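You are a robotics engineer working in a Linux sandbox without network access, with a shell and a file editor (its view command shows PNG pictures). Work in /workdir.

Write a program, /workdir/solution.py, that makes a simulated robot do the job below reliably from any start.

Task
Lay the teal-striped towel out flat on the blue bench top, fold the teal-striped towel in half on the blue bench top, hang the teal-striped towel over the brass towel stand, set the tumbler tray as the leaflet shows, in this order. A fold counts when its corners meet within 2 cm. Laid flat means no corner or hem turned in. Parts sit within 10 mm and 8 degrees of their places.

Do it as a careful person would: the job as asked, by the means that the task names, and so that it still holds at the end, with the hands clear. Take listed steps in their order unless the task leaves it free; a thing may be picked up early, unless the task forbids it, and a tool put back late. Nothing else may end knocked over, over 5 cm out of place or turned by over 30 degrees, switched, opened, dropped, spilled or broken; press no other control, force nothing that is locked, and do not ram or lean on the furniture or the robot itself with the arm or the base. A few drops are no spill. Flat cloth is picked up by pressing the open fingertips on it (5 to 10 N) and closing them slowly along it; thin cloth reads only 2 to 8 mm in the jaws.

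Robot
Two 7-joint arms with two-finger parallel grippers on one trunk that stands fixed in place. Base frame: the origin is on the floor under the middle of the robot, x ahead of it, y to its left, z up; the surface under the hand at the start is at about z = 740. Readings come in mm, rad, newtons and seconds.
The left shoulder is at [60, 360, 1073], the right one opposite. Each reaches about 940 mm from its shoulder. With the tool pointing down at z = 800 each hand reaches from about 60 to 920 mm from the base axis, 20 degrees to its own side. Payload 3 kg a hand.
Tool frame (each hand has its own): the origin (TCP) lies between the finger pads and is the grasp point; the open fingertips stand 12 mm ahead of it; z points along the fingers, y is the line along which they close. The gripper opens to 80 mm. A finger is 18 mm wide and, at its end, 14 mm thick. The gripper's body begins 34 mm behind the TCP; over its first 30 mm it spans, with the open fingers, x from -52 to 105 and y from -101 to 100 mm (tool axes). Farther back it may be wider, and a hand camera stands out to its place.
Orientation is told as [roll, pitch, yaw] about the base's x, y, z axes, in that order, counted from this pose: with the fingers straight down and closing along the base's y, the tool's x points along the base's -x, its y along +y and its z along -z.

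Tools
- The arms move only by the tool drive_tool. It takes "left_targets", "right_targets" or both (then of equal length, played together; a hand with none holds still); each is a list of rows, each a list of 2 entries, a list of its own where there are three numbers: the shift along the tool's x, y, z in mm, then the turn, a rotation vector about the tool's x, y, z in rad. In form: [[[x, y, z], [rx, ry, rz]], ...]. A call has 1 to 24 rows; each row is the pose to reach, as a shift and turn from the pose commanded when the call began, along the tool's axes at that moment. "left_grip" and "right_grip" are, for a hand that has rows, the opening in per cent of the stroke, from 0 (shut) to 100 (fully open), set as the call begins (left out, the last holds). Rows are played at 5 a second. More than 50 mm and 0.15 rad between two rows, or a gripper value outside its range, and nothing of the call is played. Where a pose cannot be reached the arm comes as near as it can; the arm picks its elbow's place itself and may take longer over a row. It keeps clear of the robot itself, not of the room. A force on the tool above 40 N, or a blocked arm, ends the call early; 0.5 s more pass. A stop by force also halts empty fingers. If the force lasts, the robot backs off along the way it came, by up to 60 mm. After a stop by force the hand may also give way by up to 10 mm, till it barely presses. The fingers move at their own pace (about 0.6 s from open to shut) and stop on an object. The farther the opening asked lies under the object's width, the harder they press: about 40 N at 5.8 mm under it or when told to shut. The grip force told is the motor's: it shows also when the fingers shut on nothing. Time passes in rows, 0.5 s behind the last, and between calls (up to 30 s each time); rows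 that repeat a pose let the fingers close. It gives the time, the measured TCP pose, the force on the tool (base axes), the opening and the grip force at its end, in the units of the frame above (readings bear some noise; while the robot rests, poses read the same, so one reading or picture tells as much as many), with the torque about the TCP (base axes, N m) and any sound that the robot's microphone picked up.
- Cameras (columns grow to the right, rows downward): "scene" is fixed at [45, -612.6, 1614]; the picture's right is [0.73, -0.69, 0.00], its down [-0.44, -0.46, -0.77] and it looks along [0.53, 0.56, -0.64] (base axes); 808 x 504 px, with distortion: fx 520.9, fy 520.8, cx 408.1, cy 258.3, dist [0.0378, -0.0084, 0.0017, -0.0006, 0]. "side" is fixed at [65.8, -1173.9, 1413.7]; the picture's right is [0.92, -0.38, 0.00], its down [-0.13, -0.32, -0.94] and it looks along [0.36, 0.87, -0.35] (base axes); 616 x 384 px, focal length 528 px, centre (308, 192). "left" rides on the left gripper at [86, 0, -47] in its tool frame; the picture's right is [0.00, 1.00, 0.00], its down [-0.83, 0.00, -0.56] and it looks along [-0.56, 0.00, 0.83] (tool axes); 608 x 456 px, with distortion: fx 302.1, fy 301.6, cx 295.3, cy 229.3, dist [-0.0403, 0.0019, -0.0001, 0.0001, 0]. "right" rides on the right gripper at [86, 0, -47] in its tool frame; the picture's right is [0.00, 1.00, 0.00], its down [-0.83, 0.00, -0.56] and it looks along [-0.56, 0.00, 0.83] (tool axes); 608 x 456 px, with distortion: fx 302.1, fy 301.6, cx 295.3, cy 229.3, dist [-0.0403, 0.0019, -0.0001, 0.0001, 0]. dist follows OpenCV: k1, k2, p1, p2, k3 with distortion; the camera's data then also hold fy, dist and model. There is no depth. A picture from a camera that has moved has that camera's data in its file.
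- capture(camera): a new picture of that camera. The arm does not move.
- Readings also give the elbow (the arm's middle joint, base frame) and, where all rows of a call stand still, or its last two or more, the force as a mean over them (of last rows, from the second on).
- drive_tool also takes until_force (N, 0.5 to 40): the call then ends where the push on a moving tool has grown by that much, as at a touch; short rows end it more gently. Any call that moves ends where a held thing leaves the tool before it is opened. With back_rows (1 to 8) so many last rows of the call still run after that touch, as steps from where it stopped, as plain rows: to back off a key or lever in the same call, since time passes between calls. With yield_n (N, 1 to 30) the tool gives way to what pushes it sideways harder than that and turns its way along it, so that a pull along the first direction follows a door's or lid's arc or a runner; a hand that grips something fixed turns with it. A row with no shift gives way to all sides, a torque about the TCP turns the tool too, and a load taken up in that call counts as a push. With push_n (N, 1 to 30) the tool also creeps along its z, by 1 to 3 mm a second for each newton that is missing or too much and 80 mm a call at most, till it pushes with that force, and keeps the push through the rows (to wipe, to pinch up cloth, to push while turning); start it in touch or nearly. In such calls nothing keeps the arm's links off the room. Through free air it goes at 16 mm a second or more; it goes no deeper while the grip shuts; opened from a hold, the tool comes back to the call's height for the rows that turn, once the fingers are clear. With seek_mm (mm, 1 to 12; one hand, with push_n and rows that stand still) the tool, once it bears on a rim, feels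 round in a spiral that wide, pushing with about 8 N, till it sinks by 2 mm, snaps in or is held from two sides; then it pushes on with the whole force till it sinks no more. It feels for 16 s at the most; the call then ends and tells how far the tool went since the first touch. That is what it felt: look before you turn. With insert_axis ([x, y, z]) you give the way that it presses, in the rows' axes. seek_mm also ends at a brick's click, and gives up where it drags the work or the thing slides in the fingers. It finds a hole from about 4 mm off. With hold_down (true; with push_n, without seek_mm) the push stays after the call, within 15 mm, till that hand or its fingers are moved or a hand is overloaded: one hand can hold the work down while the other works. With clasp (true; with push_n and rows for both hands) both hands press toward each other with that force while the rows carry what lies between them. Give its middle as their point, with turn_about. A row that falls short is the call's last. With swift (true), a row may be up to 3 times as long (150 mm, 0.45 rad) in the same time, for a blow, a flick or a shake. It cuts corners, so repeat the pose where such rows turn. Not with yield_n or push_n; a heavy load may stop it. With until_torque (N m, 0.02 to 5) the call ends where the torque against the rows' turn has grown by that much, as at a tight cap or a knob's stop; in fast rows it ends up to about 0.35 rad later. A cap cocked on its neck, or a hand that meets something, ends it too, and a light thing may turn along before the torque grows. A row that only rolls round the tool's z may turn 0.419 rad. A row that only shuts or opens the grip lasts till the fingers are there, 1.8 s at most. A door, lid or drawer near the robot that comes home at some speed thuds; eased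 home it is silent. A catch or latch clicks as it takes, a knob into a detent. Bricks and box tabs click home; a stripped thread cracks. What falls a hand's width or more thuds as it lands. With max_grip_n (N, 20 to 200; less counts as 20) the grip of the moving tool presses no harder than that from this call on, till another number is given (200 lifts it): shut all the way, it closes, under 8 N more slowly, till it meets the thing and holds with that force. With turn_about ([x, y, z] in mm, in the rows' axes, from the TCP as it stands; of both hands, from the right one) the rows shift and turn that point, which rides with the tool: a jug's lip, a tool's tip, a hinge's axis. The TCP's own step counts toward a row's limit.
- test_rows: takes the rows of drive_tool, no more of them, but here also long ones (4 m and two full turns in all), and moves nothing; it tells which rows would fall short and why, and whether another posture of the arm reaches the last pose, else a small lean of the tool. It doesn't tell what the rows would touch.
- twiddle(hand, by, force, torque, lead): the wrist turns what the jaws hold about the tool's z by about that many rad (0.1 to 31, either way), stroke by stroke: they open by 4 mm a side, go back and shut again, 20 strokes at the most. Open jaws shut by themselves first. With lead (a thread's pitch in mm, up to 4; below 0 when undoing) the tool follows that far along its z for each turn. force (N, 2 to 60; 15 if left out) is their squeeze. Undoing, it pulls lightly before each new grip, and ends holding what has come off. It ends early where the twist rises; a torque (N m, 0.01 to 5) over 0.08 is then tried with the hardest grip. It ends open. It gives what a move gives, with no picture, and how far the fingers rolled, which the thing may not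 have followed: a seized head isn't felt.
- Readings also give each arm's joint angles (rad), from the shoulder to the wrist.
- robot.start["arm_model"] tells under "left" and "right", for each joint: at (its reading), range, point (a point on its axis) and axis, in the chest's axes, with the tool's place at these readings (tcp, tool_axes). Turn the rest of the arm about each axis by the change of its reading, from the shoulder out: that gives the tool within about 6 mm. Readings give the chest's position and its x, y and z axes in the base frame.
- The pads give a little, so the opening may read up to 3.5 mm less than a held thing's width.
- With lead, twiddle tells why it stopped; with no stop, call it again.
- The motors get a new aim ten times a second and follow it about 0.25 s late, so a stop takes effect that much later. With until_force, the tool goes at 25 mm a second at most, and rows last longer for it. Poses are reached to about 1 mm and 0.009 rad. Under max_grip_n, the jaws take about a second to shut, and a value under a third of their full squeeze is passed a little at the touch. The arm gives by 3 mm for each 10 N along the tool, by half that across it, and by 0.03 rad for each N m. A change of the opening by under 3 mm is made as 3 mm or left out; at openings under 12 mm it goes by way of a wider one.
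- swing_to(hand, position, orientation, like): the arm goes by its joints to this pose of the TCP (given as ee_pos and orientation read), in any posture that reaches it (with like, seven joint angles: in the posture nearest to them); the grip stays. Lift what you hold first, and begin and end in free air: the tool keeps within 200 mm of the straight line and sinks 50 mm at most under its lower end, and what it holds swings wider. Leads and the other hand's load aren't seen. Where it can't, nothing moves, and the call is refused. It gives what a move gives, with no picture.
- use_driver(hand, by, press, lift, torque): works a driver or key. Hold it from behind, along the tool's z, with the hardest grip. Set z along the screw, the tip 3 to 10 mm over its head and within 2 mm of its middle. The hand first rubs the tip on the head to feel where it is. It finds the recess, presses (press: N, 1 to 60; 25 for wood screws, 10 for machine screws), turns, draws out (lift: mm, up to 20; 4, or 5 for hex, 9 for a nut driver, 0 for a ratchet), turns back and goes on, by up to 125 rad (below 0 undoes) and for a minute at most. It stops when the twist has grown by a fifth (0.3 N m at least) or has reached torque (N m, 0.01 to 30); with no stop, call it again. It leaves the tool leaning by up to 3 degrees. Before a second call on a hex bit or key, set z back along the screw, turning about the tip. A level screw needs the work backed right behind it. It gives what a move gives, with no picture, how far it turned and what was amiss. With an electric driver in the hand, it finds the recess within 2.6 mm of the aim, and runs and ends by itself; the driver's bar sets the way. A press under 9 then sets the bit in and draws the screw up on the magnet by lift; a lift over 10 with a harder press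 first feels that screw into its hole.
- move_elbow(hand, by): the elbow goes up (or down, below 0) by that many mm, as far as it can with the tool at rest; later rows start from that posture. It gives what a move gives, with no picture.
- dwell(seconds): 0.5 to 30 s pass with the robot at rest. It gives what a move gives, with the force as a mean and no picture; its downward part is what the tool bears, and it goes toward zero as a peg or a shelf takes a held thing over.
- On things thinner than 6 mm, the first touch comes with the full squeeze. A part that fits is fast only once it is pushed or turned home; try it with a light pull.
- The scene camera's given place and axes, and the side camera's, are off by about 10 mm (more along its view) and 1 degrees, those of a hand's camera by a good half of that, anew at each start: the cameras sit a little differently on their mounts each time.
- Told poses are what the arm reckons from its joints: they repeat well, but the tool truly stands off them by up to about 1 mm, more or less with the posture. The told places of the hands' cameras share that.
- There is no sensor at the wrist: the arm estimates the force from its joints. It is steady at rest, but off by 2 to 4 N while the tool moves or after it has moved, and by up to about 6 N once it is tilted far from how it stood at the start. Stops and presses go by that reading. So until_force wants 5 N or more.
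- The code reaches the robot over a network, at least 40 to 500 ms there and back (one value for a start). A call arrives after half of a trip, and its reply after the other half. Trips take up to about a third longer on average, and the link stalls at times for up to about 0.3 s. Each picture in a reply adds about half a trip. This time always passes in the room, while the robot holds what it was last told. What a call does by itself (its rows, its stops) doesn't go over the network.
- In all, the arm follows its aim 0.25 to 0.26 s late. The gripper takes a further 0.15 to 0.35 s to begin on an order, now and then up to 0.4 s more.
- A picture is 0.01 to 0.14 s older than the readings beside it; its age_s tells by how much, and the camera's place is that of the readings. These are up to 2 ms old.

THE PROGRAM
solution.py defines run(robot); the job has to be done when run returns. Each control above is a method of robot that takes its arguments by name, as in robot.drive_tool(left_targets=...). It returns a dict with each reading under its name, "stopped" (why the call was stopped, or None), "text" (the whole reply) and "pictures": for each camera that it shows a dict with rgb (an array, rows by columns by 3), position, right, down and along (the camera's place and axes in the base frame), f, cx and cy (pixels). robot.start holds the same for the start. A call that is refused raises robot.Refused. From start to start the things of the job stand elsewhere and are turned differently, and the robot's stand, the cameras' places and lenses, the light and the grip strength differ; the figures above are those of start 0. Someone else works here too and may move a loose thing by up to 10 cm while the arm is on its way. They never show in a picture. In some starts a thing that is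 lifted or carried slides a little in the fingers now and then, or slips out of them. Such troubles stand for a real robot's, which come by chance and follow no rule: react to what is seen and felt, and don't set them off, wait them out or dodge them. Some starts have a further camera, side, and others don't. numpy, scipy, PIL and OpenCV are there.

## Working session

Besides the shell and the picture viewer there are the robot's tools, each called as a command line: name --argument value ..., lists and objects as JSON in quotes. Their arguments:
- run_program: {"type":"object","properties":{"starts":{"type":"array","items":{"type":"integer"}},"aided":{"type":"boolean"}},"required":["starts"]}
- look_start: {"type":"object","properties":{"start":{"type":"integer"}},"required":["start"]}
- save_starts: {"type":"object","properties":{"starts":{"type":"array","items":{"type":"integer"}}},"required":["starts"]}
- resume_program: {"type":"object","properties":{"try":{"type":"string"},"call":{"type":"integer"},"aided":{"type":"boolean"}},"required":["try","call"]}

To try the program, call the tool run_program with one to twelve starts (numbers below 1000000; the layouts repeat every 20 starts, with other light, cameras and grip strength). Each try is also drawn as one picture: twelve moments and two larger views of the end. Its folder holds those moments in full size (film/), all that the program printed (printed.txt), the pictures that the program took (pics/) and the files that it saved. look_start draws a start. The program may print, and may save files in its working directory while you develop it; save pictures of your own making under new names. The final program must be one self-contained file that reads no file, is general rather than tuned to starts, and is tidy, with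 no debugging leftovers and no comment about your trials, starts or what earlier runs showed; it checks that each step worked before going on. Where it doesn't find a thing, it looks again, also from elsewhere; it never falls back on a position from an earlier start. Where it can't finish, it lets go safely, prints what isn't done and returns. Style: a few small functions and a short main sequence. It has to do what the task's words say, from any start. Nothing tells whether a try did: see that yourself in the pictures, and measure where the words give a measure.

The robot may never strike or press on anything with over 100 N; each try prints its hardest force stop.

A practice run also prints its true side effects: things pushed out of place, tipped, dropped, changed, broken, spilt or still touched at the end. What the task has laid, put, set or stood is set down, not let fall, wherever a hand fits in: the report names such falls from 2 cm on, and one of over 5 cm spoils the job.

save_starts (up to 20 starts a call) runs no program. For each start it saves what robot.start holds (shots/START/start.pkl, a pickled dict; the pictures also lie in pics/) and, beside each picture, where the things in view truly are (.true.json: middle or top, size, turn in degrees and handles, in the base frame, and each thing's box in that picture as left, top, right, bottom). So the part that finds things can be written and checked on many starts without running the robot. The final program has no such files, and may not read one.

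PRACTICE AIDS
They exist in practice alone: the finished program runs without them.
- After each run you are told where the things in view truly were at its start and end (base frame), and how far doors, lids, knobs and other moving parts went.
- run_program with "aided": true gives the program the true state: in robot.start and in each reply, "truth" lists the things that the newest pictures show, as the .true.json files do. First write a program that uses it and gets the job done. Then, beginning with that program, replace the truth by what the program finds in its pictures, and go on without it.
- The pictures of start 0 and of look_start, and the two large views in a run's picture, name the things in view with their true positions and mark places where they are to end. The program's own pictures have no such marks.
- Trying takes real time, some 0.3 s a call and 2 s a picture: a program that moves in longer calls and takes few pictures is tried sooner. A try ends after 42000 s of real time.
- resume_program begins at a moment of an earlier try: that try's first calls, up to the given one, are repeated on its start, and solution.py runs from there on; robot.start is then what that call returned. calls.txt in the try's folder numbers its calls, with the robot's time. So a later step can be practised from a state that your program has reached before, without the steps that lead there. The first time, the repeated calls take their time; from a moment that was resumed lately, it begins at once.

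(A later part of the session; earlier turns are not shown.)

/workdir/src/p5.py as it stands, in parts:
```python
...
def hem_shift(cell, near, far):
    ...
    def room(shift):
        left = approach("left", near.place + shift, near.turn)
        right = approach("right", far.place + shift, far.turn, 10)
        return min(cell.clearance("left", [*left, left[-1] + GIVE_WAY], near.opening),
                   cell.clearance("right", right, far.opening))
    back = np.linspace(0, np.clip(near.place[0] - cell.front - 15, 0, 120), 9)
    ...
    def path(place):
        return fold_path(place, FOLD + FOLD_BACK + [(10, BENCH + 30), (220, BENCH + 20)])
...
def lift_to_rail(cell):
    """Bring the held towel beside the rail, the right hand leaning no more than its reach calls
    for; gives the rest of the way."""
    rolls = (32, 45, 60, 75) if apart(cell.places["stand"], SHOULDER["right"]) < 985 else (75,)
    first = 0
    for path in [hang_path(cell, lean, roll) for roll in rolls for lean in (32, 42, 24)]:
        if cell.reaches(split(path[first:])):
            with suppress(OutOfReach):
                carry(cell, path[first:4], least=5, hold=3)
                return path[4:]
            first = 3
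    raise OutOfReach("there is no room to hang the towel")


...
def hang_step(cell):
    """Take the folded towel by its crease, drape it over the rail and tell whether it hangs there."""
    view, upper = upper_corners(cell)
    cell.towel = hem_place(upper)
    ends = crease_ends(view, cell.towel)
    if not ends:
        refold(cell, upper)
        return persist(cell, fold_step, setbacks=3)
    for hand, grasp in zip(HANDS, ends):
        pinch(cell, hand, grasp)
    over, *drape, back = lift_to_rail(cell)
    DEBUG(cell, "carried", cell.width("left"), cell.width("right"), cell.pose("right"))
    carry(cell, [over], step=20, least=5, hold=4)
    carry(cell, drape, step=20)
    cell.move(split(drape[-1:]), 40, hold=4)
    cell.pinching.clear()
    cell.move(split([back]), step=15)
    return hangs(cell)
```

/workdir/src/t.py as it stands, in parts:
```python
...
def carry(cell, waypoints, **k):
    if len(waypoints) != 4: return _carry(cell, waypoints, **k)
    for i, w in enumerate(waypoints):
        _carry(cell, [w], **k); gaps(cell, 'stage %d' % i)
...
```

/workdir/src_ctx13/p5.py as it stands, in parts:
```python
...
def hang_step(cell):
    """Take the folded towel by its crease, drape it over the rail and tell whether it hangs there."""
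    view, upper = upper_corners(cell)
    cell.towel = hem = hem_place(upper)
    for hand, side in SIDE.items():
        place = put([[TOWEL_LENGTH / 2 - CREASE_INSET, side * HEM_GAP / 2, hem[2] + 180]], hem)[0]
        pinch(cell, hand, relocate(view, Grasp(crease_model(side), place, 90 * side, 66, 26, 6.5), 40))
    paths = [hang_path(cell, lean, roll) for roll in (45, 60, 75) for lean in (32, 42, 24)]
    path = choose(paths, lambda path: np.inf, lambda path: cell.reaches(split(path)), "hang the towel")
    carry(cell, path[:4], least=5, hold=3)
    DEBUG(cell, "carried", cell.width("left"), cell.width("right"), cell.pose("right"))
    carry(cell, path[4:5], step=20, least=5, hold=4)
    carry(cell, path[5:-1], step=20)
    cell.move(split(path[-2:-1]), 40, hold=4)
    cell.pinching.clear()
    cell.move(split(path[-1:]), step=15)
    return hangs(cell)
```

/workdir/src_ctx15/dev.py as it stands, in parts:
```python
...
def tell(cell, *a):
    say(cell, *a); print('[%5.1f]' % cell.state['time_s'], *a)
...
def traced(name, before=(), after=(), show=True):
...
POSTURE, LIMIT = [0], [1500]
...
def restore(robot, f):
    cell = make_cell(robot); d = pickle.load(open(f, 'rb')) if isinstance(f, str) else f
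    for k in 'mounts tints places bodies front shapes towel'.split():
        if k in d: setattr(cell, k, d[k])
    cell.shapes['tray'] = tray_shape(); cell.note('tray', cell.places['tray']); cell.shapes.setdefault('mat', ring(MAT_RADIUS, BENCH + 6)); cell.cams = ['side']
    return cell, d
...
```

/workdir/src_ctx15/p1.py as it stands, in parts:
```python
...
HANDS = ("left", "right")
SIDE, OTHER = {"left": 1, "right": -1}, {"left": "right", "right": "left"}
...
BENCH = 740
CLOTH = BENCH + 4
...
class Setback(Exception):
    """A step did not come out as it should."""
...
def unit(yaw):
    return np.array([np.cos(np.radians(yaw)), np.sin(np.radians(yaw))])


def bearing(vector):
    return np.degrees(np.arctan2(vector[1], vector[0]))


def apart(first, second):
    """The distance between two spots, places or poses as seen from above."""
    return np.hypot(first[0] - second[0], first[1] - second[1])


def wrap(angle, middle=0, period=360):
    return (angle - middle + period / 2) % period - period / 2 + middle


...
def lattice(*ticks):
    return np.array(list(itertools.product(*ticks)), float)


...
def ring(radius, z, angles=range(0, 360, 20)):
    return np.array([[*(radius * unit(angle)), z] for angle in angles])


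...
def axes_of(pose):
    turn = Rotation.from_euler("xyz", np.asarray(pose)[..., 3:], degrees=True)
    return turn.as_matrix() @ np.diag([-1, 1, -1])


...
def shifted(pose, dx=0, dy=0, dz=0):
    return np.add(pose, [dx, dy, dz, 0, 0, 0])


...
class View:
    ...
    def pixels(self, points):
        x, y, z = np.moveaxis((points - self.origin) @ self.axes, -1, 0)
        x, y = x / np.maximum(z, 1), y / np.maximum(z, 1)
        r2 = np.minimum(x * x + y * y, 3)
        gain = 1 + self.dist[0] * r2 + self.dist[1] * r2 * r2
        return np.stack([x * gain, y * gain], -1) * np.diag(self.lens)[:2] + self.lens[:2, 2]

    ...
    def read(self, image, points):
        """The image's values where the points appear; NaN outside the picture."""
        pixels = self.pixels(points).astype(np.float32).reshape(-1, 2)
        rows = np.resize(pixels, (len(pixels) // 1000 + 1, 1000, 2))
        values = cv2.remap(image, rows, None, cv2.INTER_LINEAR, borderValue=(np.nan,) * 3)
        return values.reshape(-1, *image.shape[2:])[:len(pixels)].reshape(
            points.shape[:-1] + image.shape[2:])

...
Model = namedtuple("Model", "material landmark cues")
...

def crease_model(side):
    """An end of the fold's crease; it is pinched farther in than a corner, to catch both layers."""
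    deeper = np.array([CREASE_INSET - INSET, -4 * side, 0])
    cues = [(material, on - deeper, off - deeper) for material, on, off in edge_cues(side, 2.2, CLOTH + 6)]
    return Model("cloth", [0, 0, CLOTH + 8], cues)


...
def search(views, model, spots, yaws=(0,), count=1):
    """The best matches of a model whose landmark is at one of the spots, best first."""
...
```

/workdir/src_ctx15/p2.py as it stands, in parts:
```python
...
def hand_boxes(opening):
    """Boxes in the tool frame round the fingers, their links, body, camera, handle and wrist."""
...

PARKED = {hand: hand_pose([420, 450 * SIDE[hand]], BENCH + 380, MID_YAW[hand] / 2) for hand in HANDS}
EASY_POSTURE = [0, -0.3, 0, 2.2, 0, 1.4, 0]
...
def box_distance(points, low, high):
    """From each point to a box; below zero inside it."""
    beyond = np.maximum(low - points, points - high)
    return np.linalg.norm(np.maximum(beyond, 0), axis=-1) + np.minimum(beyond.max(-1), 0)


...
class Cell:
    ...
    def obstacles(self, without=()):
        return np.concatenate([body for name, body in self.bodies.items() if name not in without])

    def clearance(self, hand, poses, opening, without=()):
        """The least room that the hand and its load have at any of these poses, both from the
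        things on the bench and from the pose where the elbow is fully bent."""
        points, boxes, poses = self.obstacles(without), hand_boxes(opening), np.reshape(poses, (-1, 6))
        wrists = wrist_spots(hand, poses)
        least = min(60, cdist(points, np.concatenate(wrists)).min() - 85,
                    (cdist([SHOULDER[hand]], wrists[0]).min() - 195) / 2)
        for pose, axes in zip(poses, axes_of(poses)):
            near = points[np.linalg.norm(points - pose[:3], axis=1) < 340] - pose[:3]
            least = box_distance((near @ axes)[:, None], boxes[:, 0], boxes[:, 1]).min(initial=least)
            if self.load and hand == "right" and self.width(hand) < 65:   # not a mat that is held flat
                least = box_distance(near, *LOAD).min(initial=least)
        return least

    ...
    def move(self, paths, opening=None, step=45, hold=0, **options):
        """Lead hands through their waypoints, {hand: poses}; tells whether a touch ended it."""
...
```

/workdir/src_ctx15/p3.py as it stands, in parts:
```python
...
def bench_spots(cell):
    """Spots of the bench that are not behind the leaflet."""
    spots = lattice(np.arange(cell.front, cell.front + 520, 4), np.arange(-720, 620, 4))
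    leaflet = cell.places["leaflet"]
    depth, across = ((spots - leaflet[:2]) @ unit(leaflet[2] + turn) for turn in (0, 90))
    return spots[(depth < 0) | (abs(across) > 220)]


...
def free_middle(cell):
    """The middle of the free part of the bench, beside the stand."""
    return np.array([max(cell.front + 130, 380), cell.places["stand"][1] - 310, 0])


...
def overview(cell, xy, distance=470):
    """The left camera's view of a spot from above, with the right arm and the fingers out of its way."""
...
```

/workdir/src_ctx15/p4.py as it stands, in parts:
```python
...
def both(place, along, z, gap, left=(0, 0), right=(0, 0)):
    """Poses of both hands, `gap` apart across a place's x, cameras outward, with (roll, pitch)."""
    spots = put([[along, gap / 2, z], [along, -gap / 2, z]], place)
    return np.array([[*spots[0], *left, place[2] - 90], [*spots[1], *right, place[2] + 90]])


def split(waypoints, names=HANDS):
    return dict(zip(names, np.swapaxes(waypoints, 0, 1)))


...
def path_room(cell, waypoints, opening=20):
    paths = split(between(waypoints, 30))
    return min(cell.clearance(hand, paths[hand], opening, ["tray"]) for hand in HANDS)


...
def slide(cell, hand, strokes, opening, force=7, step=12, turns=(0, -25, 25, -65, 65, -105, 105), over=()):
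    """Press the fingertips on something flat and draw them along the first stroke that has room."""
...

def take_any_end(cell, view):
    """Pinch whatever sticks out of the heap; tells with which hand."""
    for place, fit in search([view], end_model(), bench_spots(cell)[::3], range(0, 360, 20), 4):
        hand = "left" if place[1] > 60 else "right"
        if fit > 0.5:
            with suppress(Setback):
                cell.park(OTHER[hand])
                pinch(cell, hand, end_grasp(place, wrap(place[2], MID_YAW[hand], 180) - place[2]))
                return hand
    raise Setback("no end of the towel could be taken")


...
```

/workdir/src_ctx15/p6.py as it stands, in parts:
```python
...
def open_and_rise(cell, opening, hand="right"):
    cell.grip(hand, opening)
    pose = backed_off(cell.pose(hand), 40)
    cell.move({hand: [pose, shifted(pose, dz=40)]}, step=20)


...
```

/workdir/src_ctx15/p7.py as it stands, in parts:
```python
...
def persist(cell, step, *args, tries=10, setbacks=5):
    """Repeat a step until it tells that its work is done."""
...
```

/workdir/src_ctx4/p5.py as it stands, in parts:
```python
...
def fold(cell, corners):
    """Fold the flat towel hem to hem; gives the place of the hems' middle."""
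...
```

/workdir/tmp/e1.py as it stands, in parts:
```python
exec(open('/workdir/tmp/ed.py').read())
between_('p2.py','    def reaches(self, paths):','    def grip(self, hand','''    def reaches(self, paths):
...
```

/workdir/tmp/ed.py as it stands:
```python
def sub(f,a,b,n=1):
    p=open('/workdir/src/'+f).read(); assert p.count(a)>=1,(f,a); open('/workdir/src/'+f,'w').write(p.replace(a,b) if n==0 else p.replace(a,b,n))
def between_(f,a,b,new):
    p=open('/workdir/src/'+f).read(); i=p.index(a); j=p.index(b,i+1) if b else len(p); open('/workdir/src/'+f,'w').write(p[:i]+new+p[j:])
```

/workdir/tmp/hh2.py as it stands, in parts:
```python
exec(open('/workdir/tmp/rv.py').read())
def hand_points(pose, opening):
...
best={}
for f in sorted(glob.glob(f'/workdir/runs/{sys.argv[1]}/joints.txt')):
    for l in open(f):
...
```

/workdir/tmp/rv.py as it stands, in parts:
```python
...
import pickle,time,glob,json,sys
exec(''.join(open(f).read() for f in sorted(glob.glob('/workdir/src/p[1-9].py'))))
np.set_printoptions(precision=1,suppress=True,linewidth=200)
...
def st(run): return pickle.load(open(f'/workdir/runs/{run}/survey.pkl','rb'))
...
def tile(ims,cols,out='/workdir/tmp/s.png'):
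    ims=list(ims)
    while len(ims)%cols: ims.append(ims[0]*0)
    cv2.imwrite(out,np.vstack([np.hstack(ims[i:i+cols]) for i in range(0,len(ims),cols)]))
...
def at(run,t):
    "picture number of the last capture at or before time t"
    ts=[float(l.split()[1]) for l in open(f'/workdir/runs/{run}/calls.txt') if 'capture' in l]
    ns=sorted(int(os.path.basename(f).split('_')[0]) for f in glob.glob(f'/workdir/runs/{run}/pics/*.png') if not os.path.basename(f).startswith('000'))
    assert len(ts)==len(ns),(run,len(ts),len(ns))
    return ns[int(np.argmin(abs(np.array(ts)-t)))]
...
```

```bash
cd /workdir && grep -n "def clearance" src/*.py; python3 - <<'E'
exec(open('/workdir/tmp/ed.py').read())
import glob
def where(t): return [f.split('/')[-1] for f in sorted(glob.glob('/workdir/src/p[1-9].py')) if t in open(f).read()][0]
def S(a,b): sub(where(a),a,b)
S('''        """The least room that the hand and its load have at any of these poses, both from the
        things on the bench and from the pose where the elbow is fully bent."""
        points, boxes, poses = self.obstacles(without), hand_boxes(opening), np.reshape(poses, (-1, 6))
''','''        """The least room that the hand and its load have at any of these poses: from the things
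        on the bench, from the other gripper and from the pose where the elbow is fully bent."""
        points, boxes, poses = self.obstacles(without), hand_boxes(opening), np.reshape(poses, (-1, 6))
''')
S('''        for pose, axes in zip(poses, axes_of(poses)):
            near = points''','''        if "gripper" not in without:
            points = np.r_[points, gripper_points(self.pose(OTHER[hand]))]
        for pose, axes in zip(poses, axes_of(poses)):
            near = points''')
S('''PARKED = {hand''','''def gripper_points(pose):
    """Points of a gripper's body and camera."""
    points = np.concatenate([lattice(*np.linspace(*box, 4).T) for box in hand_boxes(0)[2:4]])
    return pose[:3] + points @ axes_of(pose).T


PARKED = {hand''')
S('opening, ["tray"]) for hand in HANDS)','opening, ["tray", "gripper"]) for hand in HANDS)')
S('''GIVE_WAY], near.opening),
                   cell.clearance("right", right, far.opening))''','''GIVE_WAY], near.opening, ["gripper"]),
                   cell.clearance("right", right, far.opening, ["gripper"]))''')
E
cat > tmp/hh4.py <<'E'
exec(open('/workdir/tmp/rv.py').read())
def dist(a,b):
    B=hand_boxes(40); return box_distance(((gripper_points(b)-a[:3])@axes_of(a))[:,None],B[:,0],B[:,1]).min()
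best={}
for f in sorted(glob.glob(f'/workdir/runs/{sys.argv[1]}/joints.txt')):
    prev=None
    for l in open(f):
        d=json.loads(l); P=np.array([np.r_[d[h][1],np.degrees(d[h][2])] for h in HANDS]); P[:,5]=wrap(P[:,5],np.array([-65,65]))
        if prev is not None:
            mv=np.abs(P-prev).max(1)>4
            if mv.sum()==1 and np.linalg.norm(P[0,:3]-P[1,:3])<480:
                i=mv.argmax(); w=d['where']; w=w.split('>')[0]+'..'+'>'.join(w.split('>')[-4:])
                best.setdefault(w,[]).append((round(dist(P[i],P[1-i])),HANDS[i],f.split('/')[-2].replace('start',''),d['t']))
        prev=P
for w,v in sorted(best.items(),key=lambda kv:min(kv[1]))[:20]: print(w,len(v),sorted(v)[:3])
E
python3 tmp/hh4.py '1*'; sed -n '/^def lay_down/,/^# ---/p;/^def open_and_rise/,/^$/p' src/p*.py
```

```text
src/p2.py:97:    def clearance(self, hand, poses, opening, without=()):
hang_step..hang_step>pinch>go 70 [(-23, 'right', '111_1209', 184.8), (-22, 'right', '111_1211', 215.7), (-21, 'right', '111_1203', 351.7)]
let_go..let_go>open_and_rise 17 [(-10, 'left', '124_1413', 180.7), (9, 'right', '124_1413', 184.0), (65, 'right', '113_1300', 190.2)]
pinch..pinch>go 13 [(-4, 'right', '122_1303', 188.6), (-4, 'right', '123_1303', 188.6), (129, 'right', '118_1303', 200.3)]
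flat_step..take_lowest_corner>pinch_loose>pinch>go 44 [(-2, 'right', '124_1413', 155.6), (6, 'right', '124_1413', 161.1), (30, 'left', '124_1403', 232.0)]
let_go..let_go>lay_down>put_down 5 [(3, 'left', '124_1413', 176.2), (54, 'left', '113_1300', 180.5), (86, 'right', '109_1219', 139.7)]
pinch..pinch>close_on>touch_down 20 [(7, 'right', '122_1303', 189.8), (8, 'right', '123_1303', 189.8), (43, 'right', '122_1303', 193.8)]
hang_step..hang_step>pinch>close_on>touch_down 116 [(8, 'right', '111_1201', 238.5), (8, 'right', '111_1207', 182.0), (9, 'right', '111_1211', 166.6)]
fold_step..fold_step>find_hem>overview>go 70 [(11, 'left', '113_1310', 78.9), (25, 'left', '111_1210', 97.2), (41, 'left', '113_1306', 120.8)]
fold_step..fold_step>pinch>go 83 [(25, 'right', '113_1300', 279.2), (44, 'right', '111_1211', 849.8), (44, 'right', '113_1311', 115.0)]
fold_step..fold_step>pinch>close_on>touch_down 130 [(25, 'right', '113_1300', 281.1), (28, 'right', '113_1300', 285.1), (38, 'right', '113_1306', 156.4)]
flat_step..overview>park>go>unwind 1 [(27, 'right', '124_1413', 185.3)]
flat_step..flat_step>lay_anew>take_diagonal>put_down 10 [(29, 'left', '124_1413', 251.5), (64, 'right', '111_1211', 668.0), (73, 'right', '124_1411', 149.0)]
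flat_step..pinch_loose>pinch>close_on>touch_down 86 [(31, 'left', '124_1403', 234.2), (32, 'left', '124_1403', 238.1), (66, 'left', '111_1203', 185.3)]
flat_step..lay_anew>take_diagonal>put_down>release 20 [(40, 'left', '124_1413', 253.1), (58, 'left', '124_1413', 254.0), (71, 'left', '109_1219', 201.4)]
hang_step..hang_step>pinch>close_on>press 58 [(43, 'right', '111_1201', 246.8), (44, 'right', '111_1207', 190.0), (45, 'right', '111_1209', 194.2)]
pinch..pinch>close_on>press 10 [(44, 'right', '122_1303', 197.0), (44, 'right', '123_1303', 197.5), (108, 'right', '118_1303', 209.1)]
flat_step..touch_up>smooth>slide>go 25 [(46, 'right', '111_1210', 80.1), (50, 'right', '109_1219', 380.6), (50, 'right', '109_1225', 87.3)]
flat_step..touch_up>untuck>slide>go 2 [(48, 'right', '113_1300', 86.5), (61, 'right', '124_1421', 95.2)]
flat_step..take_near_edge>bare_right_corner>slide>press 10 [(48, 'right', '113_1306', 51.7), (53, 'right', '111_1206', 55.3), (80, 'right', '111_1207', 51.6)]
flat_step..lay_anew>take_near_edge>bare_right_corner>slide 10 [(48, 'right', '113_1306', 53.0), (53, 'right', '111_1206', 56.8), (78, 'right', '111_1207', 53.7)]
def lay_down(cell):
    """After a setback: lay what the hands still hold of the towel on the free part of the bench."""
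    names = [hand for hand in HANDS if hand in cell.pinching and cell.width(hand) > 1]
    if not names:
        return
    heights = cell.poses(names)[:, 2] - BENCH
    if heights.max() > 120 and len(names) == 1:
        trail(cell, names[0])
    elif heights.max() > 120:
        cell.towel, gap = free_middle(cell), min(held(cell)[1], 300)
        cell.move(split([shifted(cell.poses(), dz=max(400 - heights.min(), 0)),
                         both(cell.towel, 120, BENCH + 400, gap), both(cell.towel, -30, BENCH + 100, gap)]), step=25)
    put_down(cell, names)


# ------------------------------------------------------------ laying it flat
def open_and_rise(cell, opening, hand="right"):
    cell.grip(hand, opening)
    pose = backed_off(cell.pose(hand), 40)
    cell.move({hand: [pose, shifted(pose, dz=40)]}, step=20)
```

```bash
cd /workdir && sed -n '/^def rack_shape/,/^def overview/p' src/p3.py; cat src/t_rec.py
```

```text
def rack_shape(slots):
    return np.concatenate([outline(40, 36, BENCH + 40), mat_arcs(slots, MAT_RADIUS)])


def tray_shape():
    return lattice(np.linspace(-100, 100, 14), np.linspace(-53, 53, 8), [BENCH + 9])


Thing = namedtuple("Thing", "model yaws shape")
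THINGS = {"stand": Thing(stand_model(), range(-15, 16, 3), stand_shape()),
          "tray": Thing(tray_model(), range(0, 180, 10), tray_shape()),
          "rack": Thing(rack_model(SLOTS), range(-90, 90, 10), rack_shape(SLOTS)),
          "green": Thing(glass_model("green"), (0,), glass_points()),
          "brown": Thing(glass_model("brown"), (0,), glass_points())}

SURVEY = [{"left": [viewpoint([520, 150], 560)], "right": [viewpoint([570, -300], 560)]},
          {"left": [viewpoint([600, 330], 520, 35, 25)], "right": [viewpoint([600, -380], 500, -35, 25)]},
          {"left": [viewpoint([620, 40], 480, -60, 32)], "right": [viewpoint([620, -200], 480, 60, 32)]}]


def bench_spots(cell):
    """Spots of the bench that are not behind the leaflet."""
    spots = lattice(np.arange(cell.front, cell.front + 520, 4), np.arange(-720, 620, 4))
    leaflet = cell.places["leaflet"]
    depth, across = ((spots - leaflet[:2]) @ unit(leaflet[2] + turn) for turn in (0, 90))
    return spots[(depth < 0) | (abs(across) > 220)]


def survey(cell):
    """Look over the bench, calibrate the hand cameras on it and find every thing but the towel."""
    shots = []
    aside = 40 * min(cell.setbacks, 1) * unit(100 * cell.setbacks)
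    for paths in [None] + SURVEY:
        if paths:
            cell.move({hand: shifted(paths[hand], *aside) for hand in HANDS}, 80, hold=1)
        shots += [(hand, cell.picture(hand), cell.pose(hand)) for hand in HANDS]
    cell.mounts, points = calibrate([shot[:2] for shot in shots])
    cell.tints = {hand: bench_tint([View(picture) for _, picture, _ in shots[i::2]])
                  for i, hand in enumerate(HANDS)}
    views = [View(picture, cell.mounts[hand]).classify(cell.tints[hand], pose, 80)
             for hand, picture, pose in shots]
    cell.front = find_front(views[2:4])
    leaflet, half_width = find_leaflet(points, cell.front)
    cell.shapes["leaflet"] = leaflet_shape(half_width)
    cell.note("leaflet", leaflet)
    for name, thing in THINGS.items():
        match = search(views, thing.model, bench_spots(cell), thing.yaws)[0]
        if match.score < 0.3:
            raise Setback("the %s was not found" % name)
        cell.note(name, match.place)
    cell.towel = free_middle(cell)
    return True


def free_middle(cell):
    """The middle of the free part of the bench, beside the stand."""
    return np.array([max(cell.front + 130, 380), cell.places["stand"][1] - 310, 0])


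def recheck(cell, view):
    """Follow up loose things that a view shows to have been moved."""
    for name in ("tray", "rack", "green", "brown"):
        thing, place = THINGS[name], cell.places[name]
        if score([view], thing.model.cues, place) < 0.3:
            match = search([view], thing.model, around(place, 120, 4), thing.yaws)[0]
            if match.score > 0.55:
                cell.note(name, match.place)


def overview(cell, xy, distance=470):
for n in 'plan_flat pinch slide trail spread put_down lay_down untuck smooth take_any_end take_near_edge hem_shift plan_fold'.split(): traced(n)
def _run(robot):
    cell = Cell(robot); LIMIT[0] = 700
    persist(cell, survey); CHECKPOINT(cell, 'survey')
    cell.lifts = ['corners']
    try: persist(cell, flat_step, tries=20); tell(cell, 'FLAT', cell.lifts); CHECKPOINT(cell, 'flat')
    except Exception as e: print(repr(e), cell.lifts)
```

```bash
cd /workdir && sed -n '/def classify/,/return self/p' src/p1.py; sed -n '/^def search/,/^def locate/p' src/p1.py; python3 - <<'E'
exec(open('/workdir/tmp/ed.py').read())
import glob
def where(t): return [f.split('/')[-1] for f in sorted(glob.glob('/workdir/src/p[1-9].py')) if t in open(f).read()][0]
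def S(a,b): sub(where(a),a,b)
S('''        cell.move(split([shifted(cell.poses(), dz=max(400 - heights.min(), 0)),
                         both(cell.towel, 120, BENCH + 400, gap), both(cell.towel, -30, BENCH + 100, gap)]), step=25)
''','''        with suppress(OutOfReach):
            cell.move(split([shifted(cell.poses(), dz=max(400 - heights.min(), 0))]), step=25)
        cell.move(split([both(cell.towel, 120, BENCH + 400, gap), both(cell.towel, -30, BENCH + 100, gap)]), step=25)
''')
S('''    """Bring the held towel beside the rail, the right hand''','''    """Bring the held towel across the rail, the right hand''')
S('''                return path[4:]
''','''                carry(cell, path[4:5], step=20, least=5, hold=4)
                return path[5:]
''')
S('''    over, *drape, back = lift_to_rail(cell)
''','''    *drape, back = lift_to_rail(cell)
''')
S('''    carry(cell, [over], step=20, least=5, hold=4)
''','')
S('''def crease_model(side):''','''def heap_model():
    """Any spot well inside the towel and near its stripes."""
    return Model("striped", [0, 0, CLOTH], [("cloth", ring(12, CLOTH), None), ("striped", ring(6, CLOTH), None)])


def crease_model(side):''')
S('''def take_any_end(cell, view):''','''def fetch(cell):
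    """Look for the towel all along the bench, and draw it toward the free part."""
    middle = free_middle(cell)
    for aside in (310, 0, -310):
        view = overview(cell, middle + [40, aside, 0])
        spots = [place[:2] for place, fit in search([view], heap_model(), bench_spots(cell), count=12) if fit > 0.8]
        if spots:
            cell.towel = np.array([*np.median(spots, 0), 0])
            shift = np.clip(apart(middle, cell.towel), 30, 200) * unit(bearing(middle - cell.towel))
            slide(cell, "left", [(spot, spot + shift) for spot in sorted(spots, key=lambda spot: -spot @ shift)], 0)
            cell.towel = middle
            return


def take_any_end(cell, view):''')
S('''    raise Setback("no end of the towel could be taken")''','''    fetch(cell)
    raise Setback("no end of the towel could be taken")''')
E
grep -n -E "carried|leans" runs/124_start14{21,00,05}/log.txt; grep -E " (24[4-9]|25[0-3])\.[0-9] s" runs/124_start1421/calls.txt;  grep -E " (20[0-9])\.[0-9] s" runs/124_start1405/calls.txt
```

```text
    def classify(self, tint, pose, opening):
        """Rate each pixel from 0 to 1 for each material, by its colour against the bench's."""
        logs = self.logs()
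        red, blue = (logs[..., c] - logs[..., 1] - tint[c] for c in (0, 2))
        bench = ramp(np.hypot(red, blue), 0.09, 0.04)
        light = logs[..., 1] - np.median(logs[..., 1][bench >= min(1, bench.max())])
        white = ramp(light + 1.5 * np.clip(red - blue, 0, 0.2), 0.35, 0.55) * ramp(blue, -0.35, -0.25)
        glare = ramp(logs[..., 1], np.log(240), np.log(252)) * ramp(blue, -0.35, -0.25)
        teal = ramp(red - 0.8 * blue, -0.05, -0.25) * ramp(logs[..., 0], np.log(245), np.log(215))
        darker = cv2.morphologyEx(logs[..., 0], cv2.MORPH_BLACKHAT, np.ones((41, 41)))
        warm = ramp(red, 0.12, 0.22) * ramp(blue, -0.25, -0.4)
        mat = warm * ramp(blue, -0.65, -0.95)
        tray = ramp(red, 0.03, 0.07) * ramp(red - blue, 0.45, 0.35) * ramp(light, 0.3, 0.1)
        maps = {"bench": bench * ramp(light, 0.5, 0.35), "teal": teal, "warm": warm,
                "stripe": ramp(red - 0.8 * blue, 0.12, -0.05) * ramp(darker, 0.03, 0.15),
                "striped": cv2.dilate(teal, np.ones((21, 21))),
                "cloth": np.minimum(white + glare + teal, 1),
                "brass": warm * ramp(red, 0.45, 0.35),
                "green": ramp(blue, -0.08, -0.2) * ramp(red, 0.04, -0.04) * (1 - teal),
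                "brown": ramp(red, 0.15, 0.35) * ramp(red + blue, -0.12, 0.02),
                "mat": mat, "tray": tray, "tray or mat": np.maximum(tray, mat)}
        hidden = np.zeros(light.shape, np.float32)
        for side in (1, -1):
            finger = [[x, side * (opening / 2 + y), z] for x in (-12, 12)
                      for y, z in ((-4, 14), (17, 14), (-4, -12), (17, -4), (8, -34), (46, -34))]
            outline = self.pixels(pose[:3] + finger @ axes_of(pose).T).astype(np.int32)
            cv2.fillConvexPoly(hidden, cv2.convexHull(outline), np.nan)
        self.maps = {name: (cv2.GaussianBlur(image, (0, 0), 0.7) + hidden).astype(np.float32)
                     for name, image in maps.items()}
        return self
def search(views, model, spots, yaws=(0,), count=1):
    """The best matches of a model whose landmark is at one of the spots, best first."""
    there = shown(views, model.material, np.column_stack([spots, np.full(len(spots), model.landmark[2])]))
    spots = spots[np.argsort(-there)[:min((there > 0.4).sum(), 2500)]]
    if not len(spots):
        return [Match(np.zeros(3), 0)]
    places = [np.column_stack([spots - put([model.landmark], [0, 0, yaw])[0, :2], np.full(len(spots), yaw)])
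              for yaw in yaws]
    scores = np.concatenate([score(views, model.cues, part) for part in places])
    places, matches = np.concatenate(places), []
    for _ in range(count):
        place = places[scores.argmax()]
        matches.append(refine(views, model.cues, place, np.ptp(yaws) / len(yaws) / 2))
        scores[np.linalg.norm(places[:, :2] - place[:2], axis=1) < 50] = -1
    return sorted(matches, key=lambda match: -match.score)


def around(xy, span, step=3):
    ticks = np.arange(-span, span + 1, step)
    return lattice(ticks, ticks) + xy[:2]


def locate(views, model, guess, span, turn=0):
runs/124_start1421/log.txt:96:[235.7] leans 45 15 32
runs/124_start1421/log.txt:97:[246.6] carried 7.8 8.4 [ 475.  255. 1194.   45.   -0.   -7.]
runs/124_start1400/log.txt:87:[195.2] leans 45 15 32
runs/124_start1400/log.txt:88:[203.8] carried 7.9 9.1 [ 378.  260. 1194.   45.   -0.   -1.]
runs/124_start1405/log.txt:75:[191.1] leans 32 30 32
runs/124_start1405/log.txt:76:[198.2] carried 8.4 10.1 [ 331.  112. 1197.   32.    0.   -0.]
164 246.6 s drive_tool
165 250.2 s drive_tool
131 201.6 s drive_tool
132 208.6 s drive_tool
```

```bash
cd /workdir && cat > tmp/hp.py <<'E'
exec(open('/workdir/tmp/rv.py').read())
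import types
ims=[]
for run,n in [('124_start1413',884),('124_start1413',at('124_start1413',1279.2)),('124_start1413',at('124_start1413',514)),('115_start1421',229),('115_start1421',196),('115_start1419',18)]:
    d=st(run); c=types.SimpleNamespace(**d)
    while not glob.glob(f'/workdir/runs/{run}/pics/{n:03d}_left.png'): n-=1
    v=view(run,n,0); im=np.ascontiguousarray(v.rgb[...,::-1])
    ms=search([v],heap_model(),bench_spots(c),count=12); print([round(float(m.score),2) for m in ms])
    for p,f in ms:
        cv2.circle(im,tuple(v.pixels(np.r_[p[:2],CLOTH]).astype(int).tolist()),4,(0,0,255) if f>.8 else (255,0,0),2)
    ims.append(cv2.resize(im,None,fx=.75,fy=.75))
tile(ims,3)
E
python3 tmp/hp.py
cat > src/t.py <<'E'
for n in 'fetch pinch slide trail spread put_down lay_down take_any_end'.split(): traced(n)
def run(robot):
    cell, d = restore(robot, '/workdir/runs/%s/fold.pkl' % RUN); cell.lifts = ['corners']
    cell.move(split([shifted(cell.poses(), dz=-85)]))
    for hand in ORDER:
        with suppress(Setback): open_and_rise(cell, 30, hand)
    cell.towel = free_middle(cell); LIMIT[0] = cell.state['time_s'] + 200
    try: persist(cell, flat_step, tries=20); tell(cell, 'FLAT')
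    except Exception as e: tell(cell, 'END', repr(e))
RUN, ORDER = '124_start1421', HANDS
E
./make.sh src/dev.py src/t.py
```

```text
[0.96, 0.94, 0.94, 0.94, 0.94, 0.94, 0.94, 0.94, 0.76, 0.69, 0.48, 0.39]
[0.95, 0.76, 0.74, 0.72, 0.67, 0.67, 0.67, 0.55, 0.38, 0.35, 0.21, 0.17]
[0.98, 0.98, 0.97, 0.96, 0.95, 0.95, 0.93, 0.93, 0.93, 0.92, 0.91, 0.37]
[0.0]
[0.99, 0.99, 0.99, 0.99, 0.99, 0.99, 0.98, 0.98, 0.98, 0.97, 0.97, 0.79]
[0.98, 0.98, 0.97, 0.96, 0.95, 0.92, 0.9, 0.89, 0.89, 0.85, 0.66, 0.62]
1914 solution.py
```

View /workdir/tmp/s.png

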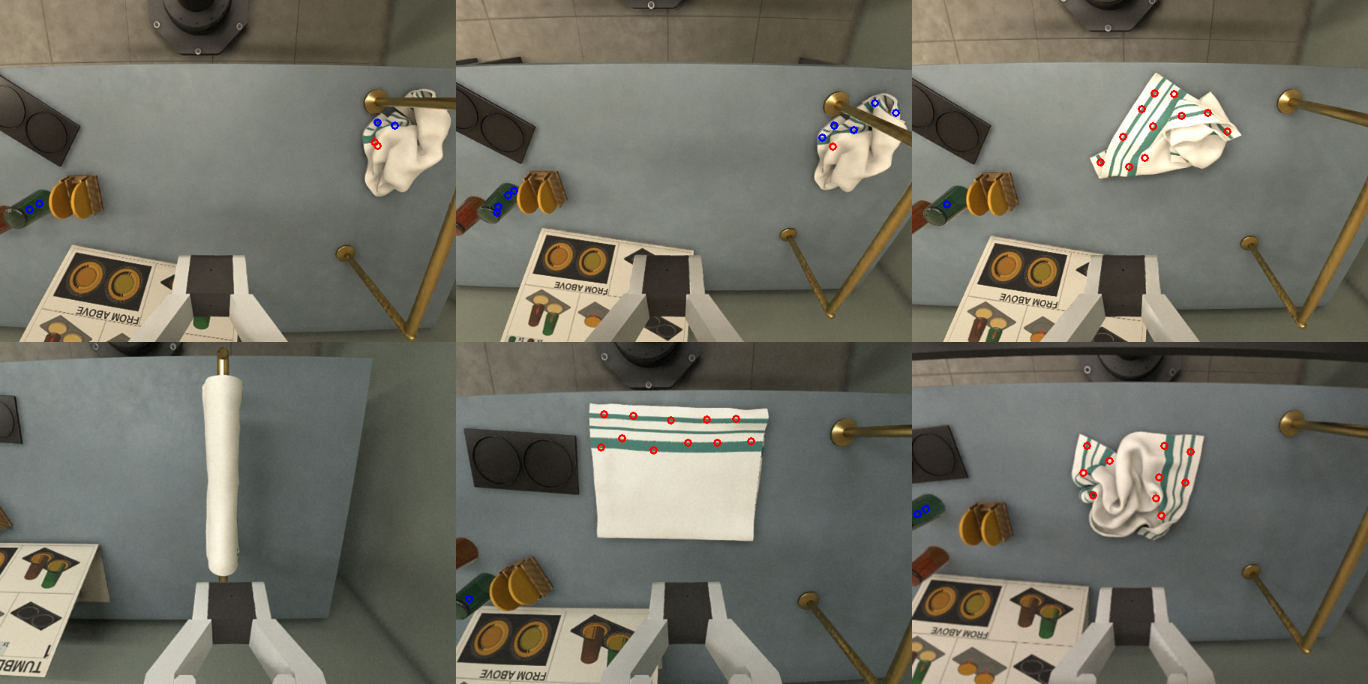

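resume_program --try "124_start1421" --call 165

```text
start 1421: the program ran to its end; ended at 460 s after 194 calls; force stops 0; side effects: none; picture: runs/125_start1421/film.png
truly, at the start (base frame, mm): 
truly, at the end (base frame, mm): 
[286.4] LEANT flat_step>lay_anew>take_diagonal>take_any_end>pinch>close_on>touch_down ['the left forearm leant on something, up to 42 N', 'hardest press of base, trunk or arm so far: 35 N']
[306.1] SETBACK there is no room to slide it flat_step>lay_anew>take_diagonal>take_any_end>fetch>slide>go>choose
[324.6] LEANT flat_step>lay_anew>take_diagonal>take_any_end>pinch>close_on>touch_down ['the left forearm leant on something, up to 43 N', 'hardest press of base, trunk or arm so far: 40 N']
[325.8] LEANT flat_step>lay_anew>take_diagonal>take_any_end>park>go ['the left forearm leant on something, up to 5 N', 'hardest press of base, trunk or arm so far: 40 N']
[343.9] LEANT flat_step>lay_anew>take_diagonal>take_any_end>pinch>close_on>touch_down ['the left forearm leant on something, up to 108 N', 'hardest press of base, trunk or arm so far: 40 N']
[359.1] SETBACK there is no room to slide it flat_step>lay_anew>take_diagonal>take_any_end>fetch>slide>go>choose
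[396.3] LEANT flat_step>lay_anew>take_diagonal>take_any_end>pinch>close_on>touch_down ['the left forearm leant on something, up to 35 N', 'hardest press of base, trunk or arm so far: 40 N']
[397.5] LEANT flat_step>lay_anew>take_diagonal>take_any_end>park>go ['the left forearm leant on something, up to 28 N', 'hardest press of base, trunk or arm so far: 40 N']
[400.3] LEANT flat_step>lay_anew>take_diagonal>take_any_end>pinch>go>unwind ['the left forearm leant on something, up to 18 N', 'hardest press of base, trunk or arm so far: 40 N']
[412.2] SETBACK there is no room to slide it flat_step>lay_anew>take_diagonal>take_any_end>fetch>slide>go>choose
[436.4] LEANT flat_step>lay_anew>take_diagonal>take_any_end>pinch>close_on>touch_down ['the left forearm leant on something, up to 47 N', 'hardest press of base, trunk or arm so far: 40 N']
[438.2] LEANT flat_step>lay_anew>take_diagonal>take_any_end>park>go ['the left forearm leant on something, up to 21 N', 'hardest press of base, trunk or arm so far: 40 N']
[440.5] LEANT flat_step>lay_anew>take_diagonal>take_any_end>pinch>go>unwind ['the left forearm leant on something, up to 7 N', 'hardest press of base, trunk or arm so far: 40 N']
[449.0] SETBACK there is no room to slide it flat_step>lay_anew>take_diagonal>take_any_end>fetch>slide>go>choose
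[457.4] END RuntimeError('dev time limit')
```

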